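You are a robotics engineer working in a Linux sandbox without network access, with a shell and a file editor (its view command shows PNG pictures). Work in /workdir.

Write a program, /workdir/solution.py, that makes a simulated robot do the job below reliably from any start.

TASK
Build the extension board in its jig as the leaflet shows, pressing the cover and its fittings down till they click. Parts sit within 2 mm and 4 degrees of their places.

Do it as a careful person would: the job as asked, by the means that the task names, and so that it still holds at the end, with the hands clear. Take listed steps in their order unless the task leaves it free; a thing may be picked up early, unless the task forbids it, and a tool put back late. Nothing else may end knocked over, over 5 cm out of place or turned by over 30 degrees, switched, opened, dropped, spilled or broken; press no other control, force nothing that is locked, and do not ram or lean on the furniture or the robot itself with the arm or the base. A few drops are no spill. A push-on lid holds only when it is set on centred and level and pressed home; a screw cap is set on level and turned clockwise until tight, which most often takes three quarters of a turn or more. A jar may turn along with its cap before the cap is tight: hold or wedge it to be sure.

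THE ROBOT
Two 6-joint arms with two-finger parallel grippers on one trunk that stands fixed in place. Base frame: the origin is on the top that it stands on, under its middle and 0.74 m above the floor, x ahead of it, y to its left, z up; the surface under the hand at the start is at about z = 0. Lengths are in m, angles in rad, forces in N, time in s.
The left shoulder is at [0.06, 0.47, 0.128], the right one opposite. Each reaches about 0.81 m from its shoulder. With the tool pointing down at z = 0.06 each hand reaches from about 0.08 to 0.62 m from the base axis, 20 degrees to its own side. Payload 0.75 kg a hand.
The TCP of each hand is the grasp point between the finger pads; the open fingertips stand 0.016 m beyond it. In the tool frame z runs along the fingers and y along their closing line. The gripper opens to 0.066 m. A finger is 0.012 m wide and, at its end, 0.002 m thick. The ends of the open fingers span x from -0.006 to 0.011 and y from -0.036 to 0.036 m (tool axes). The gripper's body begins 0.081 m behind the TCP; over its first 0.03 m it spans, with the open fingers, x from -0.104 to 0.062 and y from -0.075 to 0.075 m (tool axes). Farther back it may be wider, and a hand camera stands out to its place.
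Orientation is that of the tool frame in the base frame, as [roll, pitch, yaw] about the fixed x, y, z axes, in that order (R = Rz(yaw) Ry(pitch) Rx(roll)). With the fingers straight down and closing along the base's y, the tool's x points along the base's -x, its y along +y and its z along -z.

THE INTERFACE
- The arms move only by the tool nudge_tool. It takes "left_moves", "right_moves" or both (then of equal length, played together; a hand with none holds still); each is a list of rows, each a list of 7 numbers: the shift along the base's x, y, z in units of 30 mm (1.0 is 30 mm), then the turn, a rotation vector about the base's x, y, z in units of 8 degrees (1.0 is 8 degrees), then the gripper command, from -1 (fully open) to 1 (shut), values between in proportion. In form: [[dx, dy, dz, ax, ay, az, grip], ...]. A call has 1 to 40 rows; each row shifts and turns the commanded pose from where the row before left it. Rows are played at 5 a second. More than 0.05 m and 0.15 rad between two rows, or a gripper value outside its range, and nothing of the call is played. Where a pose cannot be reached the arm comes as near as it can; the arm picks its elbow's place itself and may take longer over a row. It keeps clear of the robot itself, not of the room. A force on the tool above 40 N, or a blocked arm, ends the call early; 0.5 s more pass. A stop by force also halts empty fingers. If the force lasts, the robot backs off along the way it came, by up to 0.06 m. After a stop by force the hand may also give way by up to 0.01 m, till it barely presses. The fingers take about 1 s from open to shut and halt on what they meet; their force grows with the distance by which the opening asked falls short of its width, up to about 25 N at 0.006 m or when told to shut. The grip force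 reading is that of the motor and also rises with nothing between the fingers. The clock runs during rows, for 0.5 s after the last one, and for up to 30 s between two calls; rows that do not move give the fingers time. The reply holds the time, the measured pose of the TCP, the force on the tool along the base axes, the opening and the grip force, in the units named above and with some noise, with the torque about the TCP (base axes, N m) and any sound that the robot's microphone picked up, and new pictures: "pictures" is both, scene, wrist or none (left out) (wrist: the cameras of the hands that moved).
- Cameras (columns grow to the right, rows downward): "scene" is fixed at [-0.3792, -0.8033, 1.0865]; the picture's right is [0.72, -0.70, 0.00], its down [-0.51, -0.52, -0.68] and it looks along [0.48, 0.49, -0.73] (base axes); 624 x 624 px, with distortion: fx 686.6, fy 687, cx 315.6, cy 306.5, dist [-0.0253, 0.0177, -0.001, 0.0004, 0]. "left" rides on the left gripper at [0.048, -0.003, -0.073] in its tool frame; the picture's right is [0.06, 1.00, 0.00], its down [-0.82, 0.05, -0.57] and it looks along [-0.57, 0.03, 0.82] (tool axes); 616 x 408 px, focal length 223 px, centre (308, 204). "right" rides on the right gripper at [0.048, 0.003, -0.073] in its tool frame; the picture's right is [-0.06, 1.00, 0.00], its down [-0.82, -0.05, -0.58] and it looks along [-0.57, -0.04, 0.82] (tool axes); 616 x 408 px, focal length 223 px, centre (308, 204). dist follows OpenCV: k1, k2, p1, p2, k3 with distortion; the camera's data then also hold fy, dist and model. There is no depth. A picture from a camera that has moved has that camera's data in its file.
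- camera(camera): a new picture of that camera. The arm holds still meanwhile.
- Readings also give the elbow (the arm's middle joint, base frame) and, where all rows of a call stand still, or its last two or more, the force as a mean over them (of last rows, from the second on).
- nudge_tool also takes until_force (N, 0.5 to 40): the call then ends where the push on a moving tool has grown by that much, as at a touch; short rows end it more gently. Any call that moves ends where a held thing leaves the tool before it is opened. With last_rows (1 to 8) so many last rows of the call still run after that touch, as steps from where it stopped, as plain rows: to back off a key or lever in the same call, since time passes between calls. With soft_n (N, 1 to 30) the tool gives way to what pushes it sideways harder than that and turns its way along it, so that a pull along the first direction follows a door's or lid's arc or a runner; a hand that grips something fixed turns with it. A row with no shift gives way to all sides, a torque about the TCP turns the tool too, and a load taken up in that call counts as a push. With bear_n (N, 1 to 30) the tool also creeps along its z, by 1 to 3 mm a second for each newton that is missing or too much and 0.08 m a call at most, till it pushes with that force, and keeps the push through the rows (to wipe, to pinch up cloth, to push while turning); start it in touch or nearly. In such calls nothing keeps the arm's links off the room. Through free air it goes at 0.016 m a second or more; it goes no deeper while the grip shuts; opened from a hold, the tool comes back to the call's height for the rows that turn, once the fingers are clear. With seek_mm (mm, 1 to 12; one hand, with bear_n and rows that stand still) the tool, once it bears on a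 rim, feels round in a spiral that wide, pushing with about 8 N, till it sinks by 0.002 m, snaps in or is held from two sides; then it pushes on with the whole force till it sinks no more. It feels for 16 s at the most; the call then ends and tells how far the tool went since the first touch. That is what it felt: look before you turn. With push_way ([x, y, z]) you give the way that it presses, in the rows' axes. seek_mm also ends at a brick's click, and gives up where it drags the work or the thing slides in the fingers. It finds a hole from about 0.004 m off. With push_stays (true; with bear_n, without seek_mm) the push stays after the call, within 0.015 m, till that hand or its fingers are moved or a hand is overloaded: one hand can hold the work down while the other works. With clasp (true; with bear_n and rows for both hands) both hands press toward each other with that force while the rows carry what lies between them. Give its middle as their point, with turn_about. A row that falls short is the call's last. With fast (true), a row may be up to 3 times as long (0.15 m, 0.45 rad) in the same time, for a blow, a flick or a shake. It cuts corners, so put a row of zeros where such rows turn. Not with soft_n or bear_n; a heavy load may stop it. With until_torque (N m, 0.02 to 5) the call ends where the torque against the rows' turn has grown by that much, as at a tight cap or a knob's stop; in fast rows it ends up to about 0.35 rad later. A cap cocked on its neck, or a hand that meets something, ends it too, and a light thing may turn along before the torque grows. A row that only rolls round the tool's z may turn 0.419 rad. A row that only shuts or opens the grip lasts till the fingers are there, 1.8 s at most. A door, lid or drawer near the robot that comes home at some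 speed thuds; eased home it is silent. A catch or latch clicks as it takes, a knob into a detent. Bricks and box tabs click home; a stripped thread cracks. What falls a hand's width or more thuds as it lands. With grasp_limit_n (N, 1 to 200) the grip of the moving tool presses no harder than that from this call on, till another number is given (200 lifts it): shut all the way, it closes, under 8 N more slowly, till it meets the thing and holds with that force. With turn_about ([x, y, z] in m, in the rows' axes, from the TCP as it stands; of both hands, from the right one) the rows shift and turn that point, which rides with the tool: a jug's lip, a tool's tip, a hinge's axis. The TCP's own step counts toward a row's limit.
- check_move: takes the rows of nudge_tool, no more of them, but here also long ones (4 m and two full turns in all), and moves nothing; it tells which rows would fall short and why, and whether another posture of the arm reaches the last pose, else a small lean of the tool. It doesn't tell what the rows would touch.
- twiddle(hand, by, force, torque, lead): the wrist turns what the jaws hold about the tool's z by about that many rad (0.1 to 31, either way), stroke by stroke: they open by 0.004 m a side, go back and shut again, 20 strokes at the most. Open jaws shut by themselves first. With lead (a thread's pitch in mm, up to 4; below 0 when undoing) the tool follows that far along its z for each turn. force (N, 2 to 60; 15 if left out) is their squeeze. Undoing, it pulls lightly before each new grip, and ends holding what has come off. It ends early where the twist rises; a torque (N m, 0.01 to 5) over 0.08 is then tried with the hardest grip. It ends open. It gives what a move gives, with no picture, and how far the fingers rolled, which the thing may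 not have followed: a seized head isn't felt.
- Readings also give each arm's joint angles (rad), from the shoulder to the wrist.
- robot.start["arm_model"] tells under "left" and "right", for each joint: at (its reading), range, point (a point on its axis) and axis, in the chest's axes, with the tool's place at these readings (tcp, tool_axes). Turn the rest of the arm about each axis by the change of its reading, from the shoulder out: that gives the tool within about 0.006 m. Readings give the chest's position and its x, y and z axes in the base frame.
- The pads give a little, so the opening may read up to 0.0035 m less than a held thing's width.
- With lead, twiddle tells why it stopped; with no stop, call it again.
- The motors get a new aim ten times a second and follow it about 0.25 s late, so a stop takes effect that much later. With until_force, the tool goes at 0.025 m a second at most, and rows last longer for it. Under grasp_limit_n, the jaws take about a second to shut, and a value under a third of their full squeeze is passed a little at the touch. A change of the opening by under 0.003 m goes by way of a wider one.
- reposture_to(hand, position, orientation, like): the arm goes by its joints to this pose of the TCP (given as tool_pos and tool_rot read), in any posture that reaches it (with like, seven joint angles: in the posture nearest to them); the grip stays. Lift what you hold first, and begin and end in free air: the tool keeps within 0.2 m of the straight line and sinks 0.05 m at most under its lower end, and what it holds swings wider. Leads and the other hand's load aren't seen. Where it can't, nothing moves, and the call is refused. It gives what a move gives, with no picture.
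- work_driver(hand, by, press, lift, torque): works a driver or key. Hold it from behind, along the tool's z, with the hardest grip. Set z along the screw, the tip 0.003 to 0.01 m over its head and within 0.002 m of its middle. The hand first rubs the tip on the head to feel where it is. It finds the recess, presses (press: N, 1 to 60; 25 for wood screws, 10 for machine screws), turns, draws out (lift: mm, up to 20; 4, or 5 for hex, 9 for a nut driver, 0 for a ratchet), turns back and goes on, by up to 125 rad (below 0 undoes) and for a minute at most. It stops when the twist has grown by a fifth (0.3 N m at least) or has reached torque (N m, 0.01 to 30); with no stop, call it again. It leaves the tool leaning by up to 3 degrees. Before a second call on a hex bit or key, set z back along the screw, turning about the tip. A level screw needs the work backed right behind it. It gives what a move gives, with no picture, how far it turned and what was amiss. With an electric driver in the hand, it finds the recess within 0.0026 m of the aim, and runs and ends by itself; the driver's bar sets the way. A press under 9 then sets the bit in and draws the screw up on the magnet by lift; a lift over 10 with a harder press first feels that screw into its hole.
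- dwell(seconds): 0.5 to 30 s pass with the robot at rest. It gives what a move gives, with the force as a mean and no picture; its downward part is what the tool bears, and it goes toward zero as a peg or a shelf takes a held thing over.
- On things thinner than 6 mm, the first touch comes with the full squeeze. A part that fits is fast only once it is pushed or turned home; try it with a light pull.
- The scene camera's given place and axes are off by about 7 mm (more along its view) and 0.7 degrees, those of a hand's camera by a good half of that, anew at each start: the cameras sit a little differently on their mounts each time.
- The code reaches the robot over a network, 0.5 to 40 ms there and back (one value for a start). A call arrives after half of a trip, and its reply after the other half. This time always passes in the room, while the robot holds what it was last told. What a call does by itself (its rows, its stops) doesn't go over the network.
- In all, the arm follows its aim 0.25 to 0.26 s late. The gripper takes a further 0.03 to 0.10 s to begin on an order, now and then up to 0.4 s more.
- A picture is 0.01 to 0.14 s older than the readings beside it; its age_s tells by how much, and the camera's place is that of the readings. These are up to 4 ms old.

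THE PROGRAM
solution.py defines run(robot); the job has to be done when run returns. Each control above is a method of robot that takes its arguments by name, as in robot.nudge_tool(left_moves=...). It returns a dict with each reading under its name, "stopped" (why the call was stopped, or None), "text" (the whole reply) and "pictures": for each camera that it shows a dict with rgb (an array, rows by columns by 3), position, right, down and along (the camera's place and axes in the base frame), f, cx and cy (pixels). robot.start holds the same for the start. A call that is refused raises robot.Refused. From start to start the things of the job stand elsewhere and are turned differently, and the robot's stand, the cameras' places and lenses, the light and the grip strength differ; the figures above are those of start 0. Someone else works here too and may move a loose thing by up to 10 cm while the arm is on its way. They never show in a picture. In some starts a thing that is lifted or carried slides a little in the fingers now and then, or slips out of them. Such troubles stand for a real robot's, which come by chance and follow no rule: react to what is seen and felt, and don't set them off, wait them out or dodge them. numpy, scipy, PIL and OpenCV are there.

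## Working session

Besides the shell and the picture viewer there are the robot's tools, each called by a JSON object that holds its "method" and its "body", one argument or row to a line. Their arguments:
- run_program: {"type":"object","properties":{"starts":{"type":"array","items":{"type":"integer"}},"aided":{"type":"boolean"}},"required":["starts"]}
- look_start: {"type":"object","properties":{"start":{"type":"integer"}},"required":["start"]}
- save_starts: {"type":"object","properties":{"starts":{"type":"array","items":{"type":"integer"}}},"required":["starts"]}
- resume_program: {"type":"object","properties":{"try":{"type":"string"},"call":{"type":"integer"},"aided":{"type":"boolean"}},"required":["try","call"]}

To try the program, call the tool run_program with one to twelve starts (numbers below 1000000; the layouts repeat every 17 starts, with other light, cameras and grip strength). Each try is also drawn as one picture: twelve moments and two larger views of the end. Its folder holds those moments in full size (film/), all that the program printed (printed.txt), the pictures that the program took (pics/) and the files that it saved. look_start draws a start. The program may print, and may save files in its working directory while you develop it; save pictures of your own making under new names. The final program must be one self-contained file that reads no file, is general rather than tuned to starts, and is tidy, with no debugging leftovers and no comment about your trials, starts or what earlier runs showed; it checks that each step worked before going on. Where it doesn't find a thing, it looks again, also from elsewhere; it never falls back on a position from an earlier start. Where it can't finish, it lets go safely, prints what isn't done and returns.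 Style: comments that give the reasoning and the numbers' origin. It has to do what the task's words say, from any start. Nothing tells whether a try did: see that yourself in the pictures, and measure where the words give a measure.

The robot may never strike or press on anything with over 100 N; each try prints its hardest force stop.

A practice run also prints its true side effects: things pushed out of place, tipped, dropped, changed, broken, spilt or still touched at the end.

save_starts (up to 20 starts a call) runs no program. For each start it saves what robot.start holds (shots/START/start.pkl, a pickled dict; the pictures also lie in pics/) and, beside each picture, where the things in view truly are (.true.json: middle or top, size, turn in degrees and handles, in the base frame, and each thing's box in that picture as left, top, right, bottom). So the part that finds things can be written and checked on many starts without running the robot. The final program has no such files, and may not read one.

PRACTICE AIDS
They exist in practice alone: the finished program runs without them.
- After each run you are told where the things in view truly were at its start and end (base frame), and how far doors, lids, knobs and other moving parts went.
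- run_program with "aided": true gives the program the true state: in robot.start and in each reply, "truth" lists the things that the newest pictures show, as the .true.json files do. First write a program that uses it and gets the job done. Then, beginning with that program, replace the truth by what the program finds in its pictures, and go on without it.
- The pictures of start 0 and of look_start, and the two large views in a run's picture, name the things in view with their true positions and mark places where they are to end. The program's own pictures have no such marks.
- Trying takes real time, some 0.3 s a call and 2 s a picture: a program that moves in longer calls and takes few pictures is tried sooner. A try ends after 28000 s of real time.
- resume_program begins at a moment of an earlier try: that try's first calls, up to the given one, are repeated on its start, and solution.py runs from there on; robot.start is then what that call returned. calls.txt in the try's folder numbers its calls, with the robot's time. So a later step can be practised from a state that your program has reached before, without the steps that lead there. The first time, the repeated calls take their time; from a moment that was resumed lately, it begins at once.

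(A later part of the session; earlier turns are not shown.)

```bash
cd /workdir && cat build.py; echo ----; cat inject.txt; echo ----; cat dev.py; echo ---; cat ev.sh; ls runs | tail -20
```

```text
import glob,sys
out=[]
for i,f in enumerate(sorted(glob.glob('/workdir/src/[a-z]_*.py'))):
    s=open(f).read(); out.append((s.split('#<\n',1)[1] if i else s).strip('\n'))
s='\n\n\n'.join(out)+'\n'
if len(sys.argv)>1 and sys.argv[1]=='dev': s="import sys; sys.path.insert(0,'/workdir')\n"+s
else: s=''.join(l for l in s.splitlines(True) if not l.rstrip().endswith('#dev'))
compile(s,'solution.py','exec'); open('/workdir/solution.py','w').write(s); print(len(s.splitlines()),'lines')
----
3 0 1 2 3 4 5 6 7 9 10 11 12
----
"""Development helpers: logging proxy."""
import pickle, time, copy, numpy as np
class Logged:
    def __init__(s,robot):
        s._r=robot; s.Refused=robot.Refused; s.start=robot.start; s.log=[('start',{},s._slim(robot.start),None)]; s.note=None
    def _slim(s,r):
        r=dict(r)
        if r.get('pictures'):
            import cv2
            r['pictures']={c:{**{a:b for a,b in p.items() if a!='rgb'},'png':cv2.imencode('.png',np.ascontiguousarray(p['rgb']))[1]} for c,p in r['pictures'].items()}
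        return r
    def __getattr__(s,n):
        def f(**k):
            try: r=s._drop(k) if n=='nudge_tool' and s._due(k) else getattr(s._r,n)(**k)
            except s.Refused as e:
                s.log.append((n,k,{'refused':str(e)},None)); raise
            s.log.append((n,copy.deepcopy(k),s._slim(r),copy.deepcopy(s.note() if callable(s.note) else s.note))); return r
        return f
    def _due(s,k):
        job=s.__dict__.get('job')
        if not job or job.phase!='carry' or not job.active.held or job.active.hand+'_moves' not in k: return False
        step=13-len(job.pending())
        if step not in s.drops: return False
        s.drops.remove(step); return True
    def _drop(s,k):
        """test of the recovery: the fingers open somewhere on the way"""
        key=s.job.active.hand+'_moves'; rows=k[key]; n=int(s.rng.integers(1,len(rows)+1))
        g=max(1-2*(s.job.active.gap+12)/66,-1)
        s._r.nudge_tool(**{key:rows[:n]},pictures='none'); s._r.nudge_tool(**{key:[[0]*6+[g]]*4},pictures='none')
        r=dict(s._r.nudge_tool(**{key:[[0]*6+[1]]*6},pictures='none')); r['stopped']=f'dropped for test in row {n} of {len(rows)}'
        return r
    def save(s): pickle.dump(s.log,open('log.pkl','wb'))
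def load(run):
    import cv2
    L=pickle.load(open(f'/workdir/runs/{run}/log.pkl','rb'))
    class P(dict):
        def __missing__(s,k):
            if k=='rgb': return cv2.imdecode(s['png'],1)
            raise KeyError(k)
    for n,k,r,_ in L:
        if r.get('pictures'): r['pictures']={c:P(p) for c,p in r['pictures'].items()}
    return L
TRACE=[None,None]
def fmt(a):
    if isinstance(a,(float,np.floating)): return '%.2f'%a
    if isinstance(a,np.ndarray): return '['+' '.join('%.1f'%x for x in a.ravel())+']'
    if isinstance(a,(tuple,list)): return '('+' '.join(fmt(x) for x in a)+')'
    return str(a)
def trace(*a):
    if TRACE[0]: print(len(TRACE[1].log)-1,*[fmt(x) for x in a],file=TRACE[0],flush=True)
def tw(T):
    from scipy.spatial.transform import Rotation
    return np.r_[T[:3,3],Rotation.from_matrix(T[:3,:3]).as_rotvec(degrees=True)]
def devrun(robot,Job):
    import traceback
    robot=Logged(robot); TRACE[:]=open('trace.txt','w'),robot; t0=time.process_time()
    try:
        s=Job(robot); s.kind='survey'
        import os
        if os.path.exists('/workdir/inject.txt'):
            count,*steps=map(int,open('/workdir/inject.txt').read().split())
            robot.rng=np.random.default_rng(int(robot.start['pictures']['left']['rgb'].sum())); robot.job=s
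            robot.drops=list(robot.rng.choice(steps,count,replace=False))
        robot.note=lambda:(s.kind,s.phase,[(x.kind.name,x.T.copy(),x.seat) for x in s.room.things],[(a.offsets,a.mount,a.held and a.held[1],a.stand) for a in s.arms])
        s.run()
    except BaseException: trace('EV crash',traceback.format_exc()); print('crash')
    finally: trace('end',time.process_time()-t0); robot.save()
NAMES={'shell':'white lower shell','red strip':'red contact strip','green strip':'green contact strip','black strip':'black contact strip','cover':'blue cover','socket':'socket insert','switch':'switch module'}
def truth_of(thing,reply):
    """truth minus belief of a thing: centre (base axes), yaw, true tilt"""
    k=thing.kind; c=thing.T[:3,:3]@((k.mesh.low+k.mesh.high)/2)+thing.T[:3,3]
    ts=[t for t in reply.get('truth') or () if t['name']==NAMES.get(k.name,k.name)]
    if not ts: return None
    t=min(ts,key=lambda t:np.linalg.norm(1000*np.array(t['centre'])-c)); T=thing.T
    per=360/k.turns; y=(t['yaw']-np.degrees(np.arctan2(T[1,0]-T[0,1],T[0,0]+T[1,1]))+per/2)%per-per/2
    return np.r_[1000*np.array(t['centre'])-c,y*(k.turns<3),t['tilt'],np.degrees(np.arccos(min(T[2,2],1)))]
---
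#!/bin/bash
# ev.sh RUNPREFIX : events of each start
for d in /workdir/runs/$1*; do echo "## $(basename $d) $(grep -c '==' $d/trace.txt) steps, last: $(grep '==' $d/trace.txt | tail -1) $(tail -1 $d/trace.txt) $(cat $d/printed.txt | head -2 | cut -c1-150)"; grep -E "^[0-9]+ (EV|lost)|Error|^  File" $d/trace.txt | grep -v "${3:-zzzz}" | cut -c1-150 | head -${2:-14}; done
030_start48
030_start50
030_start54
030_start55
030_start56
030_start57
030_start58
030_start59
030_start60
030_start61
030_start62
030_start63
031_start64
031_start65
031_start66
031_start67
031_start68
031_start69
031_start70
031_start71
```

```bash
cd /workdir && cat src/k_job.py
```

```text
from j_lookout import *
#<
# ---------------------------------------------------------------------------------------------
# The job
# ---------------------------------------------------------------------------------------------

CELLS = np.stack(np.meshgrid(np.arange(-10, 670, 25), np.arange(-725, 740, 25), [10.0]), -1).reshape(-1, 3)
WORKABLE = 40  # a transfer that costs more would come within a millimetre or so of something


class Job:
    def __init__(self, robot):
        self.arms, self.room = [Arm(robot, hand) for hand in ("left", "right")], Room()
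        self.lookout, self.active = Lookout(self.arms, self.room), None
        self.unseen = np.ones(len(CELLS))  # how much each cell of the table is worth another look
        self.mishandled = 0                # parts taken but not seated since the last inspection
        self.latest = {}                   # each arm's last picture with nothing in its hand
        self.phase = 'start'  #dev

    # Getting about ---------------------------------------------------------------------------

    def travel(self, arm, goal, picture=False):
        if self.active not in (None, arm):
            self.park(self.active)
        self.active = arm
        points, skip = hand_points(arm.gap if arm.held else max(arm.gap, arm.opening)), []
        if arm.held:
            thing, in_tool = arm.held
            # It may pivot between the pads on the way, and the end of a long part then hangs low.
            load, skip = carry(in_tool, load_points(thing.kind)) - FINGERTIP, [thing]
            points = np.vstack([points] + [load @ rot(Y * angle * DEG) + FINGERTIP for angle in (-16, 0, 16)])
        arm.follow(plan_way(arm, arm.within_reach(goal), self.room.obstacles(skip), points), picture)

    def park(self, arm):
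        """Straight ahead of its own base, an arm is clear of the other one and of the leaflet."""
        self.travel(arm, pose((290, 480 * arm.side, 200), DOWN))
        self.active = None

    def rise(self, arm, height, picture=False):
        arm.move(arm.within_reach(raised(arm.tool, height)), picture=picture)

    # Looking ---------------------------------------------------------------------------------

    def coverage(self, camera, view):
        """How well each cell shows from there, with the gripper in the picture as in `view`."""
        uv = view.project(carry(inv(camera), CELLS))
        shown = np.mean([view.shows(uv + step) for step in ((0, 25), (0, -25), (25, 0), (-25, 0))], 0)
        return shown ** 2 * command(camera, CELLS) ** 2

    def look(self, arm, target=None):
        view = self.latest[arm] = arm.view()
        self.lookout.observe(view, target)
        self.unseen *= 1 - 0.8 * self.coverage(view.camera, view)
        return view

    def explore(self):
        """Takes the picture that shows most of what has been seen least."""
        self.phase = 'explore'  #dev
        obstacles, options = self.room.obstacles(), []
        self.unseen *= self.room.holds(CELLS)
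        # Till the leaflet is found, the hands stay farther back than they started.
        front = 600 if self.room.loose(LEAFLET) else 280
        for arm, waist, radius, yaw in itertools.product(
                self.arms, range(-90, 31, 15), (230, 330, 430), range(0, 360, 45)):
            place = arm.shoulder * [1, 1, 0] + rot(Z * waist * DEG * arm.side) @ [radius, 0, 230]
            T = pose(place, rot(Z * yaw * DEG) @ DOWN)
            if place[0] < front and place[1] * arm.side > 60 and arm.spare(T) > 0.1:
                worth = self.unseen @ self.coverage(T @ arm.mount, self.latest[arm])
                options.append((worth * (1 if arm is self.active else 0.6), arm, T))
        for _, arm, T in sorted(options, key=lambda option: -option[0]):
            if obstacles.gaps(carry(T, hand_points(WIDEST))).min() > NEAR - 1:
                self.travel(arm, T, picture=True)
                self.look(arm)
                return

    def look_down(self, arm, place, height, yaw):
        """Brings the hand over a place, turned as nearly as can be by `yaw`, and returns its arm."""
        obstacles = self.room.obstacles()
        for turn in sorted(np.arange(-5, 7) * 30 * DEG, key=abs):
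            T = pose(np.r_[place[:2], height], rot(Z * (yaw + turn)) @ DOWN) @ pose(-15 * X)
            T = arm.within_reach(T)
            if arm.spare(T) > 0.05 and obstacles.gaps(carry(T, hand_points(WIDEST))).min() > 12:
                self.travel(arm, T, picture=True)
                break
        return arm

    def look_across(self, T, kind, avoid=None):
        """Goes where the camera best shows the height of both ends of a part, and returns that arm.

        With `avoid`, the camera comes to stand at least 80 mm from that place.
        """
        half = (kind.mesh.high - kind.mesh.low) / 2
        axis = np.eye(3)[half[:2].argmax()]
        ends = carry(T, (kind.mesh.high + kind.mesh.low) / 2 + np.outer([-1, 1], axis * half))
        along, obstacles, options = (ends[1] - ends[0]) / np.linalg.norm(ends[1] - ends[0]), self.room.obstacles(), []
        for arm, yaw, lean, distance in itertools.product(self.arms, range(0, 360, 15), (0, 12, 24, 36), (125, 150, 190, 240)):
            # The part is to show in the upper half of the picture, which the fingers leave free.
            turn = pose(turn=rot(Z * yaw * DEG) @ DOWN @ rot(-Y * lean * DEG))
            tool = pose(ends.mean(0) - carry(turn @ arm.mount, distance * np.array([0, -0.33, 0.94]))) @ turn
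            camera, view = tool @ arm.mount, self.latest[arm]
            uv, higher, farther = (view.project(carry(inv(camera), ends + step)) for step in (0, Z, along))
            a, b = higher - uv, farther - uv
            worth = (np.abs(a[:, 0] * b[:, 1] - a[:, 1] * b[:, 0]) / np.linalg.norm(b, axis=1)).min()  # px for each mm
            if ((np.abs(uv - [308, 90]) < [270, 75]).all()
                    and (avoid is None or np.linalg.norm(camera[:3, 3] - avoid) > 80)):
                options.append((worth * (1 if arm is self.active else 0.6), arm, tool))
        for _, arm, tool in sorted(options, key=lambda option: -option[0]):
            points = carry(tool, hand_points(WIDEST))
            if (arm.spare(tool) > 0.12 and arm.spare(raised(tool, 30)) > 0.05 and points[:, 2].min() > CRUISE - 5
                    and obstacles.gaps(points).min() > NEAR - 3):
                arm.opening = WIDEST
                self.travel(arm, tool, picture=True)
                return arm
        return self.look_down(self.active, T[:3, 3], 140, 0)

    def hunt(self, kind, T):
        """Looks closely for a missing part round a pose, from up to three sides."""
        # It may have been moved by up to 100 mm from there, or have fallen and bounced.
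        distance = np.linalg.norm((CELLS - T[:3, 3])[:, :2], axis=1)
        self.unseen = np.maximum(self.unseen, 0.02 + 5 * np.exp(-0.5 * (distance / 80) ** 2))
        arm = min(self.arms, key=lambda arm: np.linalg.norm(arm.shoulder - T[:3, 3]) - 100 * (arm is self.active))
        for height, turn in ((110, QUARTER), (130, 0), (170, -QUARTER)):
            if self.lacking([kind]):
                self.phase = 'hunt'  #dev
                arm.opening = WIDEST
                self.look(self.look_down(arm, T[:3, 3], height + kind.radius / 2, yaw_of(T) + turn))

    def find(self, kind):
        """The loose parts of a kind. A missing one is sought where it was, in its rack, then all over."""
        if kind in self.lookout.gone:
            self.hunt(kind, self.lookout.gone.pop(kind))
        for rack in self.room.loose(RACKS.get(kind)):
            self.hunt(kind, rack.T)
        for looks in range(25):
            things = sorted(self.room.loose(kind), key=lambda thing: -thing.merit)[:COUNTS[kind]]
            if things and (looks > 8 or not self.lacking([kind])):
                return things
            if looks == 2:
                self.lookout.fallen.add(kind)
            self.explore()
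        raise Setback(f"the {kind.name} cannot be found")

    def lacking(self, kinds):
        return [kind for kind in kinds if sum(thing.kind is kind for thing in self.room.things) < COUNTS[kind]]

    def survey(self):
        for arm in self.arms:
            self.lookout.see_fingers(arm)
            self.look(arm)
            for opening in (40, 14):
                arm.grip(opening, picture=True)
                self.lookout.see_fingers(arm)
            self.latest[arm] = arm.view()
        for arm in self.arms:
            self.park(arm)
        for _ in range(20):
            if not self.lacking([JIG, LEAFLET]):
                break
            self.explore()
        else:
            raise Setback("the jig or the leaflet cannot be found")
        jig = self.lookout.jig
        self.room.things = [thing for thing in self.room.things
                            if not thing.kind.grips or self.room.holds(thing.T[None, :3, 3])]
        for arm in self.arms:
            # Close views of the jig from two sides tie both arms to it.
            self.phase = 'jig'  #dev
            for aside, height, yaw in ((150, 190, 20), (130, 140, 70)):
                T = pose(jig.T[:3, 3] + [-20, aside * arm.side, height], rot(-Z * yaw * DEG * arm.side) @ DOWN)
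                self.travel(arm, T, picture=True)
                self.look(arm)
        self.lookout.tied = True
        for _ in range(16):
            if not self.lacking([kind for kind, _ in STEPS]):
                break
            self.explore()

    # Picking up ------------------------------------------------------------------------------

    def plan(self, thing, place, kept=None):
        """A transfer to its place if that can be done; else to a free spot, upright if possible."""
        kind, obstacles, best = thing.kind, self.room.obstacles([thing]), Transfer(np.inf, *[None] * 4)
        if thing.rest.upright and place is not None:
            turns = [flat(0, 0, 0, 2 * np.pi * k / kind.turns) for k in range(kind.turns)]
            best = plan_transfer(self.arms, thing, [self.lookout.board @ place @ turn for turn in turns], obstacles, kept)
        sides = [rest for rest in rests_of(kind) if abs(rest.T[2, 2]) < 0.5 and not thing.rest.upright]
        for rests in (rests_of(kind)[:1], sides):
            if best.cost > WORKABLE:
                spots = [T for rest in rests for T in self.room.free_spots(thing, rest)]
                other = plan_transfer(self.arms, thing, spots, obstacles, kept)
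                best = other if other.cost < best.cost / 2 else best
        return best

    def on_board(self, thing):
        return self.room.height(thing.T[None, :3, 3], thing.kind)[0] > SHELL_TOP - 2

    def choose(self, kind, place):
        things = self.find(kind)

        def urgency(thing):
            """One that lies on the board is in the way of the others. Else the most awkward goes
            first, while there is most room round its place."""
            if self.on_board(thing):
                return 1000 - np.linalg.norm((thing.T - self.lookout.board @ place)[:3, 3])
            cost = self.plan(thing, place).cost
            return cost if cost < WORKABLE else -min(cost, 1e9)

        return max(things, key=urgency) if len(things) > 1 else things[0]

    def approach(self, thing, place):
        """Looks at a thing from above, then from close by, planning anew after each picture."""
        kind, plan, view, sent, wary = thing.kind, None, None, None, True
        if thing.doubt is not None or kind is SWITCH:  # a tilt, also the rocker's, shows only from the side
            self.phase = 'side'  #dev
            self.look(self.look_across(thing.T, kind), thing)
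        for _ in range(10):
            if thing not in self.room.things:
                raise Setback(f"the {kind.name} is not where it was")
            plan = self.plan(thing, place, plan)
            if plan.cost > (10 * WORKABLE if view else np.finfo(float).max):
                self.lookout.forget(thing)
                raise Setback(f"the {kind.name} cannot be taken where it lies")
            arm, T = plan.arm, thing.T @ plan.grasp.tool
            trace('plan', kind.name, arm.hand, plan.cost, plan.opening, thing.T[:3, 3], tw(inv(pose(turn=DOWN)) @ plan.grasp.tool), plan.target[:3, 3])  #dev
            if (T @ arm.mount)[2, 2] > -0.5:  # the camera would look along the table
                T = pose(carry(T, FINGERTIP), rot(Z * yaw_of(T @ pose(turn=DOWN))) @ DOWN) @ pose(-FINGERTIP)
            obstacles, points = self.room.obstacles(), hand_points(plan.opening)
            close = max((arm.within_reach(raised(T, headroom(thing, T) + height)) for height in range(8, 80, 10)),
                        key=lambda station: min(obstacles.gaps(carry(station, points)).min(), 3))
            # The camera looks back past the fingers, so a long part shows whole only from ahead.
            high = arm.within_reach(raised(close, 42) if kind.radius < 100 else raised(close, 90) @ pose(60 * X))
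            if arm.spare(high) < 0 or obstacles.gaps(carry(high, points)).min() < 8:
                high = arm.within_reach(raised(close, 42))
            is_high, is_close = (view and view.arm is arm and (apart(station, sent) < [18, 10 * DEG]).all()
                                 for station in (high, close))
            if is_close and (thing.confirmed[0] is view or not wary):
                return plan
            wary = wary and not is_close  # what the close picture does not confirm is looked at once more
            self.phase = 'close' if is_high else 'hover'  #dev
            arm.opening, sent = plan.opening, close if is_high else high
            if is_high:
                arm.move(close, picture=True)
            else:
                self.travel(arm, high, picture=True)
            view = self.look(arm, thing)
            if not is_high and thing.confirmed[0] is not view and thing in self.room.things:
                self.lookout.forget(thing)
        raise Setback(f"the pictures disagree about the {kind.name}")

    def pick(self, thing, plan):
        kind, arm, grasp = thing.kind, plan.arm, plan.grasp
        goal = thing.T @ grasp.tool
        above = headroom(thing, goal)
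        self.phase = 'descend'  #dev
        arm.opening = plan.opening
        if apart(arm.tool, goal)[1] > 12 * DEG:
            self.travel(arm, raised(goal, above + 25))
        arm.home_in(raised(goal, above + 4), 1, FINGERTIP)
        if arm.lower((arm.tool - goal)[2, 3], 8) > 3.5:
            raise Setback(f"the fingers do not get down beside the {kind.name}")
        arm.grip(0)
        trace('grasp', arm.gap, tw(inv(goal) @ arm.tool), truth_of(thing, arm.reply))  #dev
        if abs(arm.gap + 1 - grasp.width) > 2.5:  # the pads give by about 1 mm
            self.lookout.fallen.add(kind)
            raise Setback(f"the {kind.name} is not between the fingers")
        # The pads centre the part and lay it flat between them; the rest of the miss remains.
        tips = pose(FINGERTIP)
        miss = to_twist(inv(arm.tool @ tips) @ goal @ tips) * [1, 0, 1, 0, 1, 0]
        arm.held, arm.width = (thing, tips @ from_twist(miss) @ inv(grasp.tool @ tips)), arm.gap
        arm.anchor, thing.sighting, thing.distance = inv(arm.mount) @ arm.held[1], None, np.inf
        self.phase = 'lift'  #dev
        self.rise(arm, 35, picture=True)
        self.lookout.see_in_hand(arm)

    # Putting down ----------------------------------------------------------------------------

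    def let_go(self, arm):
        self.phase = 'open'  #dev
        obstacles = self.room.obstacles(arm.held[:1] if arm.held else ())
        arm.opening, arm.held = arm.gap, None
        arm.grip(obstacles.opening(arm.tool, round(arm.gap + 1))[1])

    def set_down(self, arm, target=None):
        """Puts the held part on the table, at `target` or at a free spot, to be taken afresh."""
        self.phase = 'aside'  #dev
        thing, in_tool = arm.held
        rests, obstacles = rests_of(thing.kind), self.room.obstacles([thing])
        if target is None:
            spots = self.room.free_spots(thing, thing.rest)
            costs = [strain(arm, T @ inv(in_tool)) + obstacles.crowding(carry(T @ inv(in_tool), hand_points(arm.gap + 8)))
                     + np.linalg.norm((T - thing.T)[:2, 3]) / 200 for T in spots]
            if min(costs, default=np.inf) == np.inf:
                raise Setback(f"there is no free spot for the {thing.kind.name}")
            target = spots[np.argmin(costs)]
        self.travel(arm, raised(target, 30) @ inv(in_tool), picture=True)
        self.lookout.see_in_hand(arm)
        goal = target @ inv(arm.held[1])
        arm.home_in(raised(goal, 7), 2.5)
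        arm.lower((arm.tool - goal)[2, 3] + 0.5)
        self.let_go(arm)
        thing.rest = max(rests, key=lambda rest: rest.T[2, :3] @ target[2, :3])
        x, y, _, yaw = thing.rest.place(thing.T)
        thing.T, thing.doubt, thing.lead = flat(x, y, 0, yaw) @ thing.rest.T, None, 0
        thing.distance = 300
        self.lookout.fallen.add(thing.kind)
        self.rise(arm, headroom(thing, arm.tool) + 25)

    def insert(self, arm, place):
        """Lowers the held part into its place, to just short of its catch if it has one."""
        thing, lookout = arm.held[0], self.lookout
        kind = thing.kind

        def over(height):
            return lookout.board @ raised(place, height) @ inv(arm.held[1])

        def offset():
            return (inv(lookout.board @ place) @ thing.T)[:3, 3]

        def inside():
            return latched(arm.heard) or offset()[2] < kind.proud and np.hypot(*offset()[:2]) < 4

        def take_aim(pushed=False):
            lookout.see_in_hand(arm, pushed)
            lookout.register(arm.view())

        self.phase = 'carry'  #dev
        self.travel(arm, over(kind.depth + 25), picture=True)
        take_aim()
        for attempt in range(3):
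            self.phase = 'near'  #dev
            arm.move(over(kind.depth + 11), picture=True)
            take_aim(pushed=attempt > 0)
            self.phase = 'insert'  #dev
            arm.home_in(over(kind.depth + 3.5), 0.35, arm.held[1][:3, 3])
            trace('over', tw(inv(lookout.board @ place) @ thing.T))  #dev
            arm.lower(offset()[2] - 2.5 * kind.clicks)
            trace('in', tw(inv(lookout.board @ place) @ thing.T), arm.heard.split(), truth_of(thing, arm.reply))  #dev
            if not inside():
                arm.seek()
                trace('in', tw(inv(lookout.board @ place) @ thing.T), arm.heard.split(), truth_of(thing, arm.reply))  #dev
            if inside():
                return
            trace('EV blocked', kind.name)  #dev
            self.rise(arm, 22)
        raise Setback(f"the {kind.name} does not go in")

    def press(self, arm, thing, turn):
        """Presses on a part with the shut fingers, ever harder, till it is heard to snap in."""
        self.phase = 'press'  #dev
        top = carry(thing.T, [-16 * (thing.kind is COVER), 0, thing.kind.top])  # a bar between two windows
        touch = pose(top, turn) @ pose(-FINGERTIP)
        if np.linalg.norm((touch - arm.tool)[:3, 3]) > 70 or arm is not self.active:
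            self.travel(arm, raised(touch, 25))
        arm.grip(0)
        arm.home_in(raised(touch, 9), 1)
        arm.lower((arm.tool - touch)[2, 3] - 2)
        aim = arm.aim
        for force in (3, 7, 11, 16, 0, 7, 16, 22):
            arm.play([arm.pushed(aim, force)], 2)
            trace('press', force, carry(inv(thing.T) @ arm.tool, FINGERTIP) - [0, 0, thing.kind.top], arm.heard.split())  #dev
            if latched(arm.heard):
                break
        arm.play([aim], 1)
        arm.move(arm.within_reach(raised(touch, 35)))

    def verify(self, arm, thing):
        """Whether a part lies in its place. If it has no click to prove that, it is seen from the side."""
        self.phase = 'verify'  #dev
        if thing.kind.clicks and self.lookout.in_place(arm.view(), thing):
            return True
        view = self.look_across(thing.T, thing.kind).view()
        return (self.lookout.in_place(view, thing)
                or self.lookout.in_place(self.look_across(thing.T, thing.kind, view.camera[:3, 3]).view(), thing))

    def seat(self, arm, thing, place):
        """Leaves a part in its place, checks that it lies there, and presses it home."""
        kind = thing.kind
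        self.let_go(arm)
        thing.seat, thing.T, left = place, self.lookout.board @ place, arm.tool
        try:
            self.phase = 'verify'  #dev
            self.rise(arm, headroom(thing, left) + 15, picture=kind.clicks)
            if not latched(arm.heard) and not self.verify(arm, thing):
                raise Setback(f"the {kind.name} does not lie in its place")
            if kind.clicks and not latched(arm.heard):
                self.press(arm, thing, left[:3, :3])
                if not latched(arm.heard):
                    raise Setback(f"the {kind.name} does not click")
        except Setback:
            self.lookout.unseat(thing)
            raise

    def inspect(self):
        """Strips and terminal block only lie in the shell, so a knock may have moved any of them."""
        for thing in self.room.built():
            if thing.kind is not SHELL and not self.verify(self.active, thing):
                self.lookout.unseat(thing)
                raise Setback(f"the {thing.kind.name} has come out of its place")
        self.mishandled = 0

    # The steps -------------------------------------------------------------------------------

    def pending(self):
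        """The steps whose places are still empty."""
        return [(kind, place) for kind, place in STEPS if not any(
            thing.kind is kind and apart(thing.seat, place)[0] < 1 for thing in self.room.built())]

    def build_in(self):
        """Does the first step that is still to be done."""
        kind, place = self.pending()[0]
        self.kind = kind.name  #dev
        thing = self.choose(kind, place)
        uncovered = not any(other.kind is COVER for other in self.room.built())
        if uncovered and (kind is COVER or self.mishandled) and not self.on_board(thing):
            self.inspect()
        # A cover that has failed to go on is put aside, to show what is under it.
        plan = self.approach(thing, None if kind is COVER and self.on_board(thing) else place)
        self.mishandled += 1
        self.pick(thing, plan)
        arm, seat = plan.arm, inv(self.lookout.board) @ plan.target
        if np.linalg.norm((seat - place)[:3, 3]) > 10:
            self.set_down(arm, plan.target)
            raise Setback(f"the {kind.name} had to be put down and taken another way")
        place, arm.heard = turned_like(kind, place, seat), ""
        try:
            self.insert(arm, place)
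        except Setback:
            # One that slips out just over its place may have dropped into it.
            if arm.holds() or np.linalg.norm((thing.T - self.lookout.board @ place)[:2, 3]) > 5:
                raise
        self.seat(arm, thing, place)
        self.mishandled -= 1
        if not self.room.loose(kind) or COUNTS[kind] == 1:
            self.lookout.fallen.discard(kind)
        if sum(other.kind is kind for other in self.room.built()) == COUNTS[kind]:
            self.room.things = [other for other in self.room.things if other not in self.room.loose(kind)]

    def recover(self):
        """Empties the hand, gets it clear and looks at what has become of the part."""
        self.phase = 'recover'  #dev
        arm = self.active
        if arm is None:
            return
        if arm.holds():
            self.rise(arm, 25)
            return self.set_down(arm)
        thing = arm.held and arm.held[0]
        if arm.opening == 0:
            self.let_go(arm)
        self.rise(arm, max(75 - arm.tool[2, 3], 15))
        if thing:
            self.lookout.forget(thing)
            self.lookout.fallen.add(thing.kind)
        else:
            self.look(arm)

    def attempt(self, step, tries):
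        """Tries a step, recovering from each setback. Returns the last one if it never succeeds."""
        trouble = None
        for arm in self.arms:
            arm.mishaps.clear()
        tries = min(tries, 10)  #dev
        for _ in range(tries):
            trace('==', self.kind, self.arms[0].reply['time'])  #dev
            try:
                if trouble:
                    self.recover()
                return step()
            except (Setback, self.arms[0].robot.Refused) as setback:
                trace('EV setback', self.kind, self.phase, setback)  #dev
                trouble = setback
                if self.active:
                    self.active.mishaps.append(self.active.tool)
        return trouble

    def stand_clear(self):
        if self.active and self.active.held:
            self.recover()
        if self.active:
            self.park(self.active)

    def run(self):
        trouble = self.attempt(self.survey, 3)
        for _ in range(len(STEPS) + 6):  # a few may have to be done again
            if self.pending() and not trouble:
                self.kind = self.pending()[0][0].name  #dev
                trouble = self.attempt(self.build_in, 14)
        self.kind = 'end'  #dev
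        self.attempt(self.stand_clear, 3)
        if self.pending():
            print(f"Stopped because {trouble or 'parts keep coming out'}.",
                  "Not built in:", ", ".join(kind.name for kind, _ in self.pending()))


def headroom(thing, tool):
    """How far the fingertips have to rise from a tool pose to be over a thing's top."""
    top = carry(thing.T, thing.kind.mesh.corners)[:, 2].max()
    return top - carry(tool, FINGERTIP)[2] + 5 * np.sin(tilt_of(tool))


def latched(heard):
    """A catch snaps as it takes, and pops if it lets go again."""
    return heard.rfind("snap") > heard.rfind("pop")


def run(robot):
    return devrun(robot, Job)  #dev
    Job(robot).run()
from dev import devrun  #dev
```

```bash
cd /workdir && mv inject.txt inject.off && python build.py && grep -n "trace\|devrun\|truth\|#dev\|open(\|print(" solution.py; python -m pyflakes solution.py 2>&1 | head; cat src/j_lookout.py
```

```text
2265 lines
1225:    repeats = sum(np.linalg.norm((T - other)[:2, 3]) < 70 and np.trace(T[:3, :3] @ other[:3, :3].T) > 2.85
1226:                  for other in arm.mishaps)  # a trace of 2.85 is a turn of 22 degrees
1262:    A channel that is at the `ceiling` may be brighter in truth, and so says nothing about the light.
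1640:            error = np.sqrt(np.trace(self.calibration.doubt(view, seen, "jig")[:3, :3])) if self.jig else 20
2249:            print(f"Stopped because {trouble or 'parts keep coming out'}.",
python3.13: No module named pyflakes
from i_search import *
#<
LOG = []  #dev
# ---------------------------------------------------------------------------------------------
# Keeping track: every picture confirms, moves, adds or removes things, and adds to the calibration.
# ---------------------------------------------------------------------------------------------

def about_grip(rest, angle):
    """The change of a thing's pose that turns it on the spot, about its middle or a strip's tab."""
    pivot = carry(rest.T, rest.kind.grip_at)
    return inv(rest.T) @ pose(pivot, rot(Z * angle)) @ pose(-pivot) @ rest.T


def turned_like(kind, T, model):
    """Of the poses that cannot be told from T, the one nearest to `model`."""
    yaw, step = yaw_of(inv(T) @ model), 2 * np.pi / kind.turns
    return T @ flat(0, 0, 0, yaw if kind.turns == ROUND else step * round(yaw / step))


Find = collections.namedtuple("Find", "merit rest fit lead askew")


def best_of(finds):
    """A plain face matches anything of its colour, so the finds with more edges are preferred."""
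    most = max(find.fit.count for find in finds)
    return max(finds, key=lambda find: find.merit - find.fit.quality * (1 - np.sqrt(find.fit.count / most)))


class Lookout:
    def __init__(self, arms, room):
        self.arms, self.room, self.calibration = arms, room, Calibration(arms)
        self.jig = self.board = None  # the jig, and the frame in which the parts have their places
        self.play = np.eye(4)         # between the two: the shell lies loosely between the stops
        self.tied = False             # whether both arms know the jig well enough to fit it unsought
        self.fallen = set()           # the kinds of which one may lie any way up
        self.gone = {}                # for a kind, the pose at which one was lost sight of

    def calibrate(self, view, fit, landmark):
        self.calibration.add(view, fit, landmark)
        if self.jig:
            self.set_board(self.calibration.jig, self.calibration.jig @ self.play)
        for thing in self.room.things:
            if thing.sighting:
                self.put_down(thing)
        for arm in self.arms:
            arm.carry_along()

    def set_board(self, jig, board):
        self.jig.T, self.board = jig, board
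        for thing in self.room.built():
            thing.T = board @ thing.seat

    def grounded(self, kind, T, camera):
        """The pose of an upright thing, slid along the line of sight onto what is under it."""
        sight = carry(T, np.r_[kind.grip_at[:2], min(kind.top, 20)]) - camera[:3, 3]
        foot = self.room.height(T[None, :3, 3], kind)[0]
        return flat(*(T[:3, 3] + sight * (foot - T[2, 3]) / sight[2]), yaw_of(T))

    def put_down(self, thing):
        """Sets a thing's pose from its sighting, by the present calibration."""
        arm, q, seen = thing.sighting
        camera = arm.tool_at(q) @ arm.mount
        thing.T = self.grounded(thing.kind, camera @ seen, camera) if thing.doubt is None else camera @ seen

    def forget(self, thing):
        self.room.things.remove(thing)
        self.gone[thing.kind] = thing.T

    def unseat(self, thing):
        """A part is not at its place after all, but probably lies tilted close by."""
        thing.seat, thing.lead, thing.distance = None, 0, 300
        thing.doubt = reframe(thing.T, spread(2, min(np.degrees(4 / thing.kind.radius), 8)))
        self.fallen.add(thing.kind)

    def see_fingers(self, arm):
        view, seen = arm.view(fingers=True), inv(arm.mount)
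        fit = fit_body(view, finger_body(arm.gap), seen, 2 * self.calibration.doubt(view, seen, "fingers"))
        if fit.quality > 0.45:
            self.calibrate(view, fit, "fingers")

    def rests(self, kind):
        return rests_of(kind) if kind in self.fallen else rests_of(kind)[:1]

    def askew(self, rest, T):
        """Whether a thing may lie tilted at this pose: on its side, or fallen against another."""
        kind = rest.kind
        return not rest.upright or kind in self.fallen and (
            self.room.obstacles(self.room.loose(kind)).gaps(carry(T, load_points(kind)))[1:] < 3).any()

    def fit_near(self, search, rest, T, askew):
        """Fits the edges of a thing that the search has placed at T, right to within 3 px."""
        view, kind = search.view, rest.kind
        seen, height = inv(view.camera) @ T, (T @ inv(rest.T))[2, 3]
        give = (5, 8) if askew else (0.5, 0.5) if height > 1 else (0.2, 0.2)  # in height and in tilt
        turn = 1 if kind.turns == ROUND and rest.upright else 20
        # Only large things show their distance better than the calibration knows it.
        doubt = (self.calibration.doubt(view, seen) * (2 if kind.gauge or kind is LEAFLET else 0.3)
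                 + reframe(inv(rest.T), spread((30, 30, give[0]), (give[1], give[1], turn))))
        points = carry(inv(rest.T), rest.probes)
        points = points[view.shows(view.project(carry(seen, points))) | (np.arange(PROBES) % 20 == 0)]
        J = np.transpose([(view.project(carry(seen @ from_twist(step), points))
                           - view.project(carry(seen, points))).ravel() / 1e-4 for step in 1e-4 * np.eye(6)])
        slack = max(3, 1.5 * view.f / np.linalg.norm(seen[:3, 3]))
        doubt = np.linalg.inv(np.linalg.inv(doubt) + J.T @ J / len(points) / slack ** 2)
        starts = [T]
        if askew:
            # It may lean on something, and then lies higher and nearer along the line of sight.
            middle, lying = carry(T, points.mean(0)), T
            for _ in range(3):
                sight = middle - view.camera[:3, 3]
                rise = carry(lying, points.mean(0))[2] - middle[2]
                lying = self.room.dropped(kind, pose(sight * rise / sight[2]) @ T)
            starts.append(lying)
        return max((fit_body(view, kind.body, inv(view.camera) @ start, doubt, search.scene) for start in starts),
                   key=lambda fit: fit.quality)

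    def fit_again(self, search, thing):
        """One picture says little about a tilted thing along its line of sight; earlier ones fill in."""
        view = search.view
        seen = inv(view.camera) @ thing.T
        doubt = 2 * reframe(inv(thing.T), thing.doubt) + self.calibration.doubt(view, seen)
        return fit_body(view, thing.kind.body, seen, doubt, search.scene)

    def appraise(self, search, rest, score, T, known=None):
        """Fits a thing at those turns that leave its outline alike. Returns the best, if it convinces.

        If it is a `known` thing, what earlier pictures have told of its turn and its tilt counts too.
        """
        kind, askew, lead = rest.kind, self.askew(rest, T), 0
        count = (4 if kind is SOCKET and abs(rest.T[2, 2]) > 0.9
                 else 2 if rest.upright and kind.turns == 1 and kind is not LEAFLET else 1)
        turns = [T @ about_grip(rest, 2 * np.pi * k / count) for k in range(count)]
        if rest.upright:
            turns = [self.grounded(kind, turn, search.view.camera) for turn in turns]
            turns = [turn for turn in turns if 1 < turn[2, 3] < 8] or turns  # sunk in a rack, if one is
        if known:
            turns.sort(key=lambda turn: apart(turn, known.T)[1])
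            lead = known.lead * (apart(turns[0], known.T) < [20, 15 * DEG]).all()
        fits = [self.fit_near(search, rest, turn, askew) for turn in turns]
        if known and known.doubt is not None and askew:
            fits[0] = max((self.fit_again(search, known), 0.05), (fits[0], 0), key=lambda e: e[0].quality + e[1])[0]
        merits = [fit.quality * np.sqrt(fit.count) for fit in fits] + [0]
        merits[0] += lead
        fit, lead = fits[np.argmax(merits[:-1])], np.diff(sorted(merits))[-1]
        # The limits lie between the values of true things and of what they can be mistaken for.
        least, total = {JIG: 0.35, FUSE: 0.45, BLOCK: 0.4}.get(kind, 0.3), 0.8
        if kind in STRIPS.values():  # thin, and its brass glints; only the tab tells which one it is
            least, total = 0.12, 0.62 if kind is STRIPS["black"] else 0.45
            tab = search.view.project(carry(fit.T, kind.grip_at + [[x, 0, z] for x in (-4, 0, 4) for z in (0, 4, 8)]))
            match = likeness(search.view.sample(tab[None])[0], kind.mesh.colours[-1], search.view.ceiling, 0.14, 0.3, 2)
            if np.sort(match * search.view.shows(tab))[4:].mean() < 0.35:  # its sides mirror what is round it
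                least = np.inf
        if known:  # it has passed them before
            least, total = 0.7 * least, total - 0.1
        good = fit.quality > least and score + fit.quality > total and (kind is not JIG or lead > 1)
        LOG.append(['fit' if good else 'reject', kind.name, rests_of(kind).index(rest), score, fit.quality, fit.count, lead, T[:3, 3]])  #dev
        # Most things stand upright, so another rest has to match clearly better.
        return Find(score + fit.quality + 0.05 * rest.upright, rest, fit, lead, askew) if good else None

    def adopt(self, search, thing, find):
        view, kind, fit = search.view, thing.kind, find.fit
        seen = turned_like(kind, fit.T, inv(view.camera) @ thing.T) if find.rest.upright else fit.T
        thing.rest, thing.lead = find.rest, find.lead
        thing.doubt = reframe(view.camera @ fit.T, fit.doubt) if find.askew else None
        thing.distance, thing.merit = np.linalg.norm(seen[:3, 3]), max(thing.merit, find.merit)
        thing.confirmed = view, find.merit
        search.explain([(kind.mesh, seen)])
        if kind is JIG:
            self.calibrate(view, fit, "jig")
            return
        thing.sighting = view.arm, view.q, seen
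        self.put_down(thing)
        if kind.gauge and not find.askew and thing.T[2, 3] < 1 and fit.quality > 0.45 and fit.count > 40:
            self.calibrate(view, fit, "table")

    def check(self, search, thing, closely):
        """Looks for a known thing near its place. It is forgotten if that place is plainly empty."""
        view, rest, kind = search.view, thing.rest, thing.kind
        place, seen = rest.place(thing.T)[None], inv(view.camera) @ thing.T
        in_sight, clear = search.pixels(rest, place)[1][0, :PROBES].mean(), command(view.camera, place, rest.radius)[0]
        if in_sight > 0.2 and clear > 0:
            error = np.sqrt(np.trace(self.calibration.doubt(view, seen, "jig")[:3, :3])) if self.jig else 20
            within, finds = min(6 + 1.5 * error + thing.distance / 80 + 6 * (thing.doubt is not None), 40), []
            score, share, T = search.locate(rest, min(0.8 * in_sight, 0.6), thing.T, within)
            shift = np.linalg.norm((rest.place(T) - place[0])[:2]) if score > 0.15 else np.inf
            there = shift < 2.5 * within
            if there:
                found = inv(view.camera) @ T
                if shift < 5 and score > 0.4:
                    seen = found
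                if share > 0.3 and (closely or shift > 8 or score < 0.4 or kind.radius > 100
                                    or np.linalg.norm(found[:3, 3]) < 0.85 * thing.distance):
                    finds.append(self.appraise(search, rest, score, T, thing))
                    there = score > 0.5
                if share > 0.3 and shift > 8:  # with its ends out of sight, its old place gets a head start
                    old_score, _, T = search.locate(rest, 0, thing.T, 2)
                    finds.append(old_score > 0.4 and self.appraise(search, rest, old_score + 0.1, T, thing))
            if kind.grips and kind.radius > 80 and (closely or score < 0.5):
                # A long part that has been moved along itself still half matches at its old place.
                other_score, share, T = search.locate(rest, 0.35)
                if other_score > max(score + 0.1, 0.4) and share > 0.3:
                    finds.append(self.appraise(search, rest, other_score, T))
            if closely and kind in self.fallen:  # from afar, its way up and its turn may have been mistaken
                for other in rests_of(kind):
                    score, share, T = search.locate(other, 0.6, flat(*place[0]) @ other.T, within, any_turn=True)
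                    if score > 0.25:
                        finds.append(self.appraise(search, other, score, T))
            if not there and not any(finds):  # the edges may show what the colours do not
                finds.append(self.appraise(search, rest, 0.25, thing.T, thing))
            if any(finds):
                return self.adopt(search, thing, best_of([find for find in finds if find]))
            if not there and in_sight > 0.7 and clear > 0.7 and kind is not JIG:
                probes = carry(seen @ inv(rest.T), rest.probes)
                if (view.cast(search.scene, view.project(probes))[1] > probes[:, 2] - 12).mean() > 0.8:
                    LOG.append(['lost', kind.name, score, share, thing.T[:3, 3]])  #dev
                    return self.forget(thing)
        search.explain([(kind.mesh, seen)])

    def discover(self, search, kind):
        """Looks for a thing that is not known yet, and tells whether one was found."""
        least_share, finds = 0.3 if kind is LEAFLET else 0.5 if kind.radius > 100 else 0.75, []
        for rest in self.rests(kind):
            tried = []
            for _ in range(3 if rest.upright else 2):
                score, share, T = search.locate(rest, least_share, tried=tried)
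                if score < 0.25:
                    break
                tried.append(T)
                find = share >= least_share and self.appraise(search, rest, score, T)
                # One more than there should be is either one that has been moved, or the truer find.
                if find and (sum(thing.kind is kind for thing in self.room.things) < COUNTS[kind] or any(
                        np.linalg.norm((thing.T - T)[:2, 3]) < 130 or thing.merit < find.merit
                        for thing in self.room.loose(kind))):
                    finds.append(find)
                    break
        if not finds:
            return False
        find = best_of(finds)
        thing = Thing(find.rest, search.view.camera @ find.fit.T)
        # Two parts cannot fill the same space: the one that matches this picture better is kept.
        for other in [other for other in self.room.things if other.seat is None and overlap(thing, other)]:
            if other.confirmed[0] is search.view and other.confirmed[1] >= find.merit:
                return False
            LOG.append(['lost to overlap', other.kind.name, other.T[:3, 3]])  #dev
            self.forget(other)
        LOG.append(['new', kind.name, rests_of(kind).index(find.rest), find.merit, thing.T[:3, 3]])  #dev
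        self.room.things.append(thing)
        if kind is JIG:
            self.jig, self.calibration.state[-3:] = thing, (*thing.T[:2, 3], yaw_of(thing.T))
        self.adopt(search, thing, find)
        return True

    def register(self, view):
        """Fits the jig with all that is built into it, then the board alone. These poses, unlike the
        calibration's, hold to a few tenths of a millimetre near where the hand is now."""
        built, seen = self.room.built(), inv(view.camera) @ self.calibration.jig
        board = [(thing.kind.mesh, thing.seat) for thing in built]
        fit = fit_body(view, JIG.body + [(mesh, self.play @ seat) for mesh, seat in board], seen,
                       2 * self.calibration.doubt(view, seen, "jig"), self.scene(view, built + [self.jig]))
        trace('reg', fit.quality, fit.count, tw(inv(seen) @ fit.T))  #dev
        if fit.quality < 0.3 or fit.count < 40:
            return False
        self.calibrate(view, fit, "jig")
        self.set_board(view.camera @ fit.T, view.camera @ fit.T @ self.play)
        if board:
            alone = fit_body(view, board, fit.T @ self.play, spread((0.6, 0.6, 0.3), (0.2, 0.1, 0.25)),
                             self.scene(view, built))
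            play = inv(fit.T) @ alone.T
            trace('board', alone.quality, alone.count, tw(play))  #dev
            if alone.quality > 0.3 and alone.count > 100:
                self.play = flat(*np.clip(play[:2, 3], -1.5, 1.5), 0, yaw_of(play))
                self.set_board(self.jig.T, view.camera @ alone.T)
        return True

    def scene(self, view, without):
        return [(thing.kind.mesh, inv(view.camera) @ thing.T) for thing in self.room.things if thing not in without]

    def see_in_hand(self, arm, pushed=False):
        """Measures the held part's pose in the tool, and tells how well the picture matches it.

        The camera cannot tell a part that hangs lower from one shifted toward it. But its weight only
        lets a part sink and pivot between the pads; it is shifted only when it has been `pushed`.
        """
        view, thing = arm.view(), arm.held[0]
        kind, tips = thing.kind, inv(arm.mount @ arm.anchor) @ pose(FINGERTIP)
        up = arm.tool[2, :3]
        grip = tips @ pose(turn=rot(Y * np.arctan2(-up[0], -up[2])))  # y between the pads, z downward
        if arm.gap < 20:  # between close fingers, a part's top lies in their shadow
            view.toplight = 0.1
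        pivot = 5 if pushed or kind.radius > 80 else 1
        held, slid = (fit_body(view, kind.body, arm.anchor, reframe(grip, doubt), self.scene(view, [thing]))
                      for doubt in (spread((0.4, 0.3, 0.2), (0.2, 0.3, 0.6)),
                                    spread((2 if pushed else 0.3, 0.3, 3), (0.3, pivot, 0.7))))
        trace('hand', held.quality, slid.quality, held.count, tw(inv(arm.anchor @ grip) @ held.T @ grip), tw(inv(arm.anchor @ grip) @ slid.T @ grip), arm.gap)  #dev
        if slid.quality > max(held.quality + 0.1, 0.3):
            trace('EV slid')  #dev
            arm.anchor, held = slid.T, slid
        arm.held = thing, arm.mount @ (held.T if held.quality > 0.25 else arm.anchor)
        arm.carry_along()
        trace('truth', truth_of(thing, arm.reply))  #dev
        return held.quality

    def in_place(self, view, thing):
        """Whether a picture shows a part at its seat or on its catch, and not better somewhere beside."""
        self.register(view)
        kind, seen, others = thing.kind, inv(view.camera) @ thing.T, self.scene(view, [thing])
        # A part that has caught on a rim has one end up by its depth.
        tilt = min(np.degrees(kind.depth / kind.radius), 12)
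        there, beside = (fit_body(view, kind.body, seen, doubt, others) for doubt in (
            spread((0.5, 0.5, 0.7), (0.4, min(tilt / 12, 0.4), 0.4)), spread((3, 1.5, 4), (4, tilt / 2, tilt / 3))))
        off = np.abs(carry(inv(seen) @ beside.T, kind.mesh.corners) - kind.mesh.corners).max(0)
        trace('seat', kind.name, there.quality, beside.quality, there.count, off, tw(inv(seen) @ there.T), tw(inv(seen) @ beside.T))  #dev
        trace('truth', truth_of(thing, view.arm.reply))  #dev
        best = beside if (off < [3, 3, kind.proud + 1.5 if kind.clicks else 3]).all() else there
        least = max(beside.quality - 0.05, 0.3)
        if kind in STRIPS.values():
            # It can wedge leaning in its channel, which puts the top of its tab 3 mm aside.
            if abs(carry(inv(seen) @ beside.T, kind.grip_at + 8 * Z)[1]) > 1.8:
                return False
            # With one end perched beyond the channel's, much of it still matches at its seat.
            perches = [pose((5 * end, 0, RECESS / 2), rot(-Y * end * RECESS / 2 / kind.radius)) for end in (-1, 1)]
            least = max(beside.quality - 0.05, *(
                fit_body(view, kind.body, seen @ perch, spread((2.5, 1, 0.7), (3, 0.4, 0.4)), others).quality + 0.04
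                for perch in perches), 0.25)
        return best.count > 20 and best.quality > least

    def observe(self, view, target=None):
        search, kinds = Search(view, self.room), SOUGHT
        if self.tied:
            if command(view.camera, self.jig.T[None, :3, 3], JIG.radius) > 0:
                self.register(view)
            search.explain([(thing.kind.mesh, inv(view.camera) @ thing.T) for thing in [self.jig] + self.room.built()])
            kinds = [kind for kind in SOUGHT if kind is not JIG]
        for kind in kinds:
            for thing in sorted(self.room.loose(kind), key=lambda thing: thing is target):
                self.check(search, thing, thing is target)
            for _ in range(COUNTS[kind] - sum(thing.kind is kind for thing in self.room.built())):
                if kind in (JIG, LEAFLET) and self.room.loose(kind) or not self.discover(search, kind):
                    break
        for entry in LOG: trace(*entry)  #dev
        LOG.clear()  #dev
        return search
```

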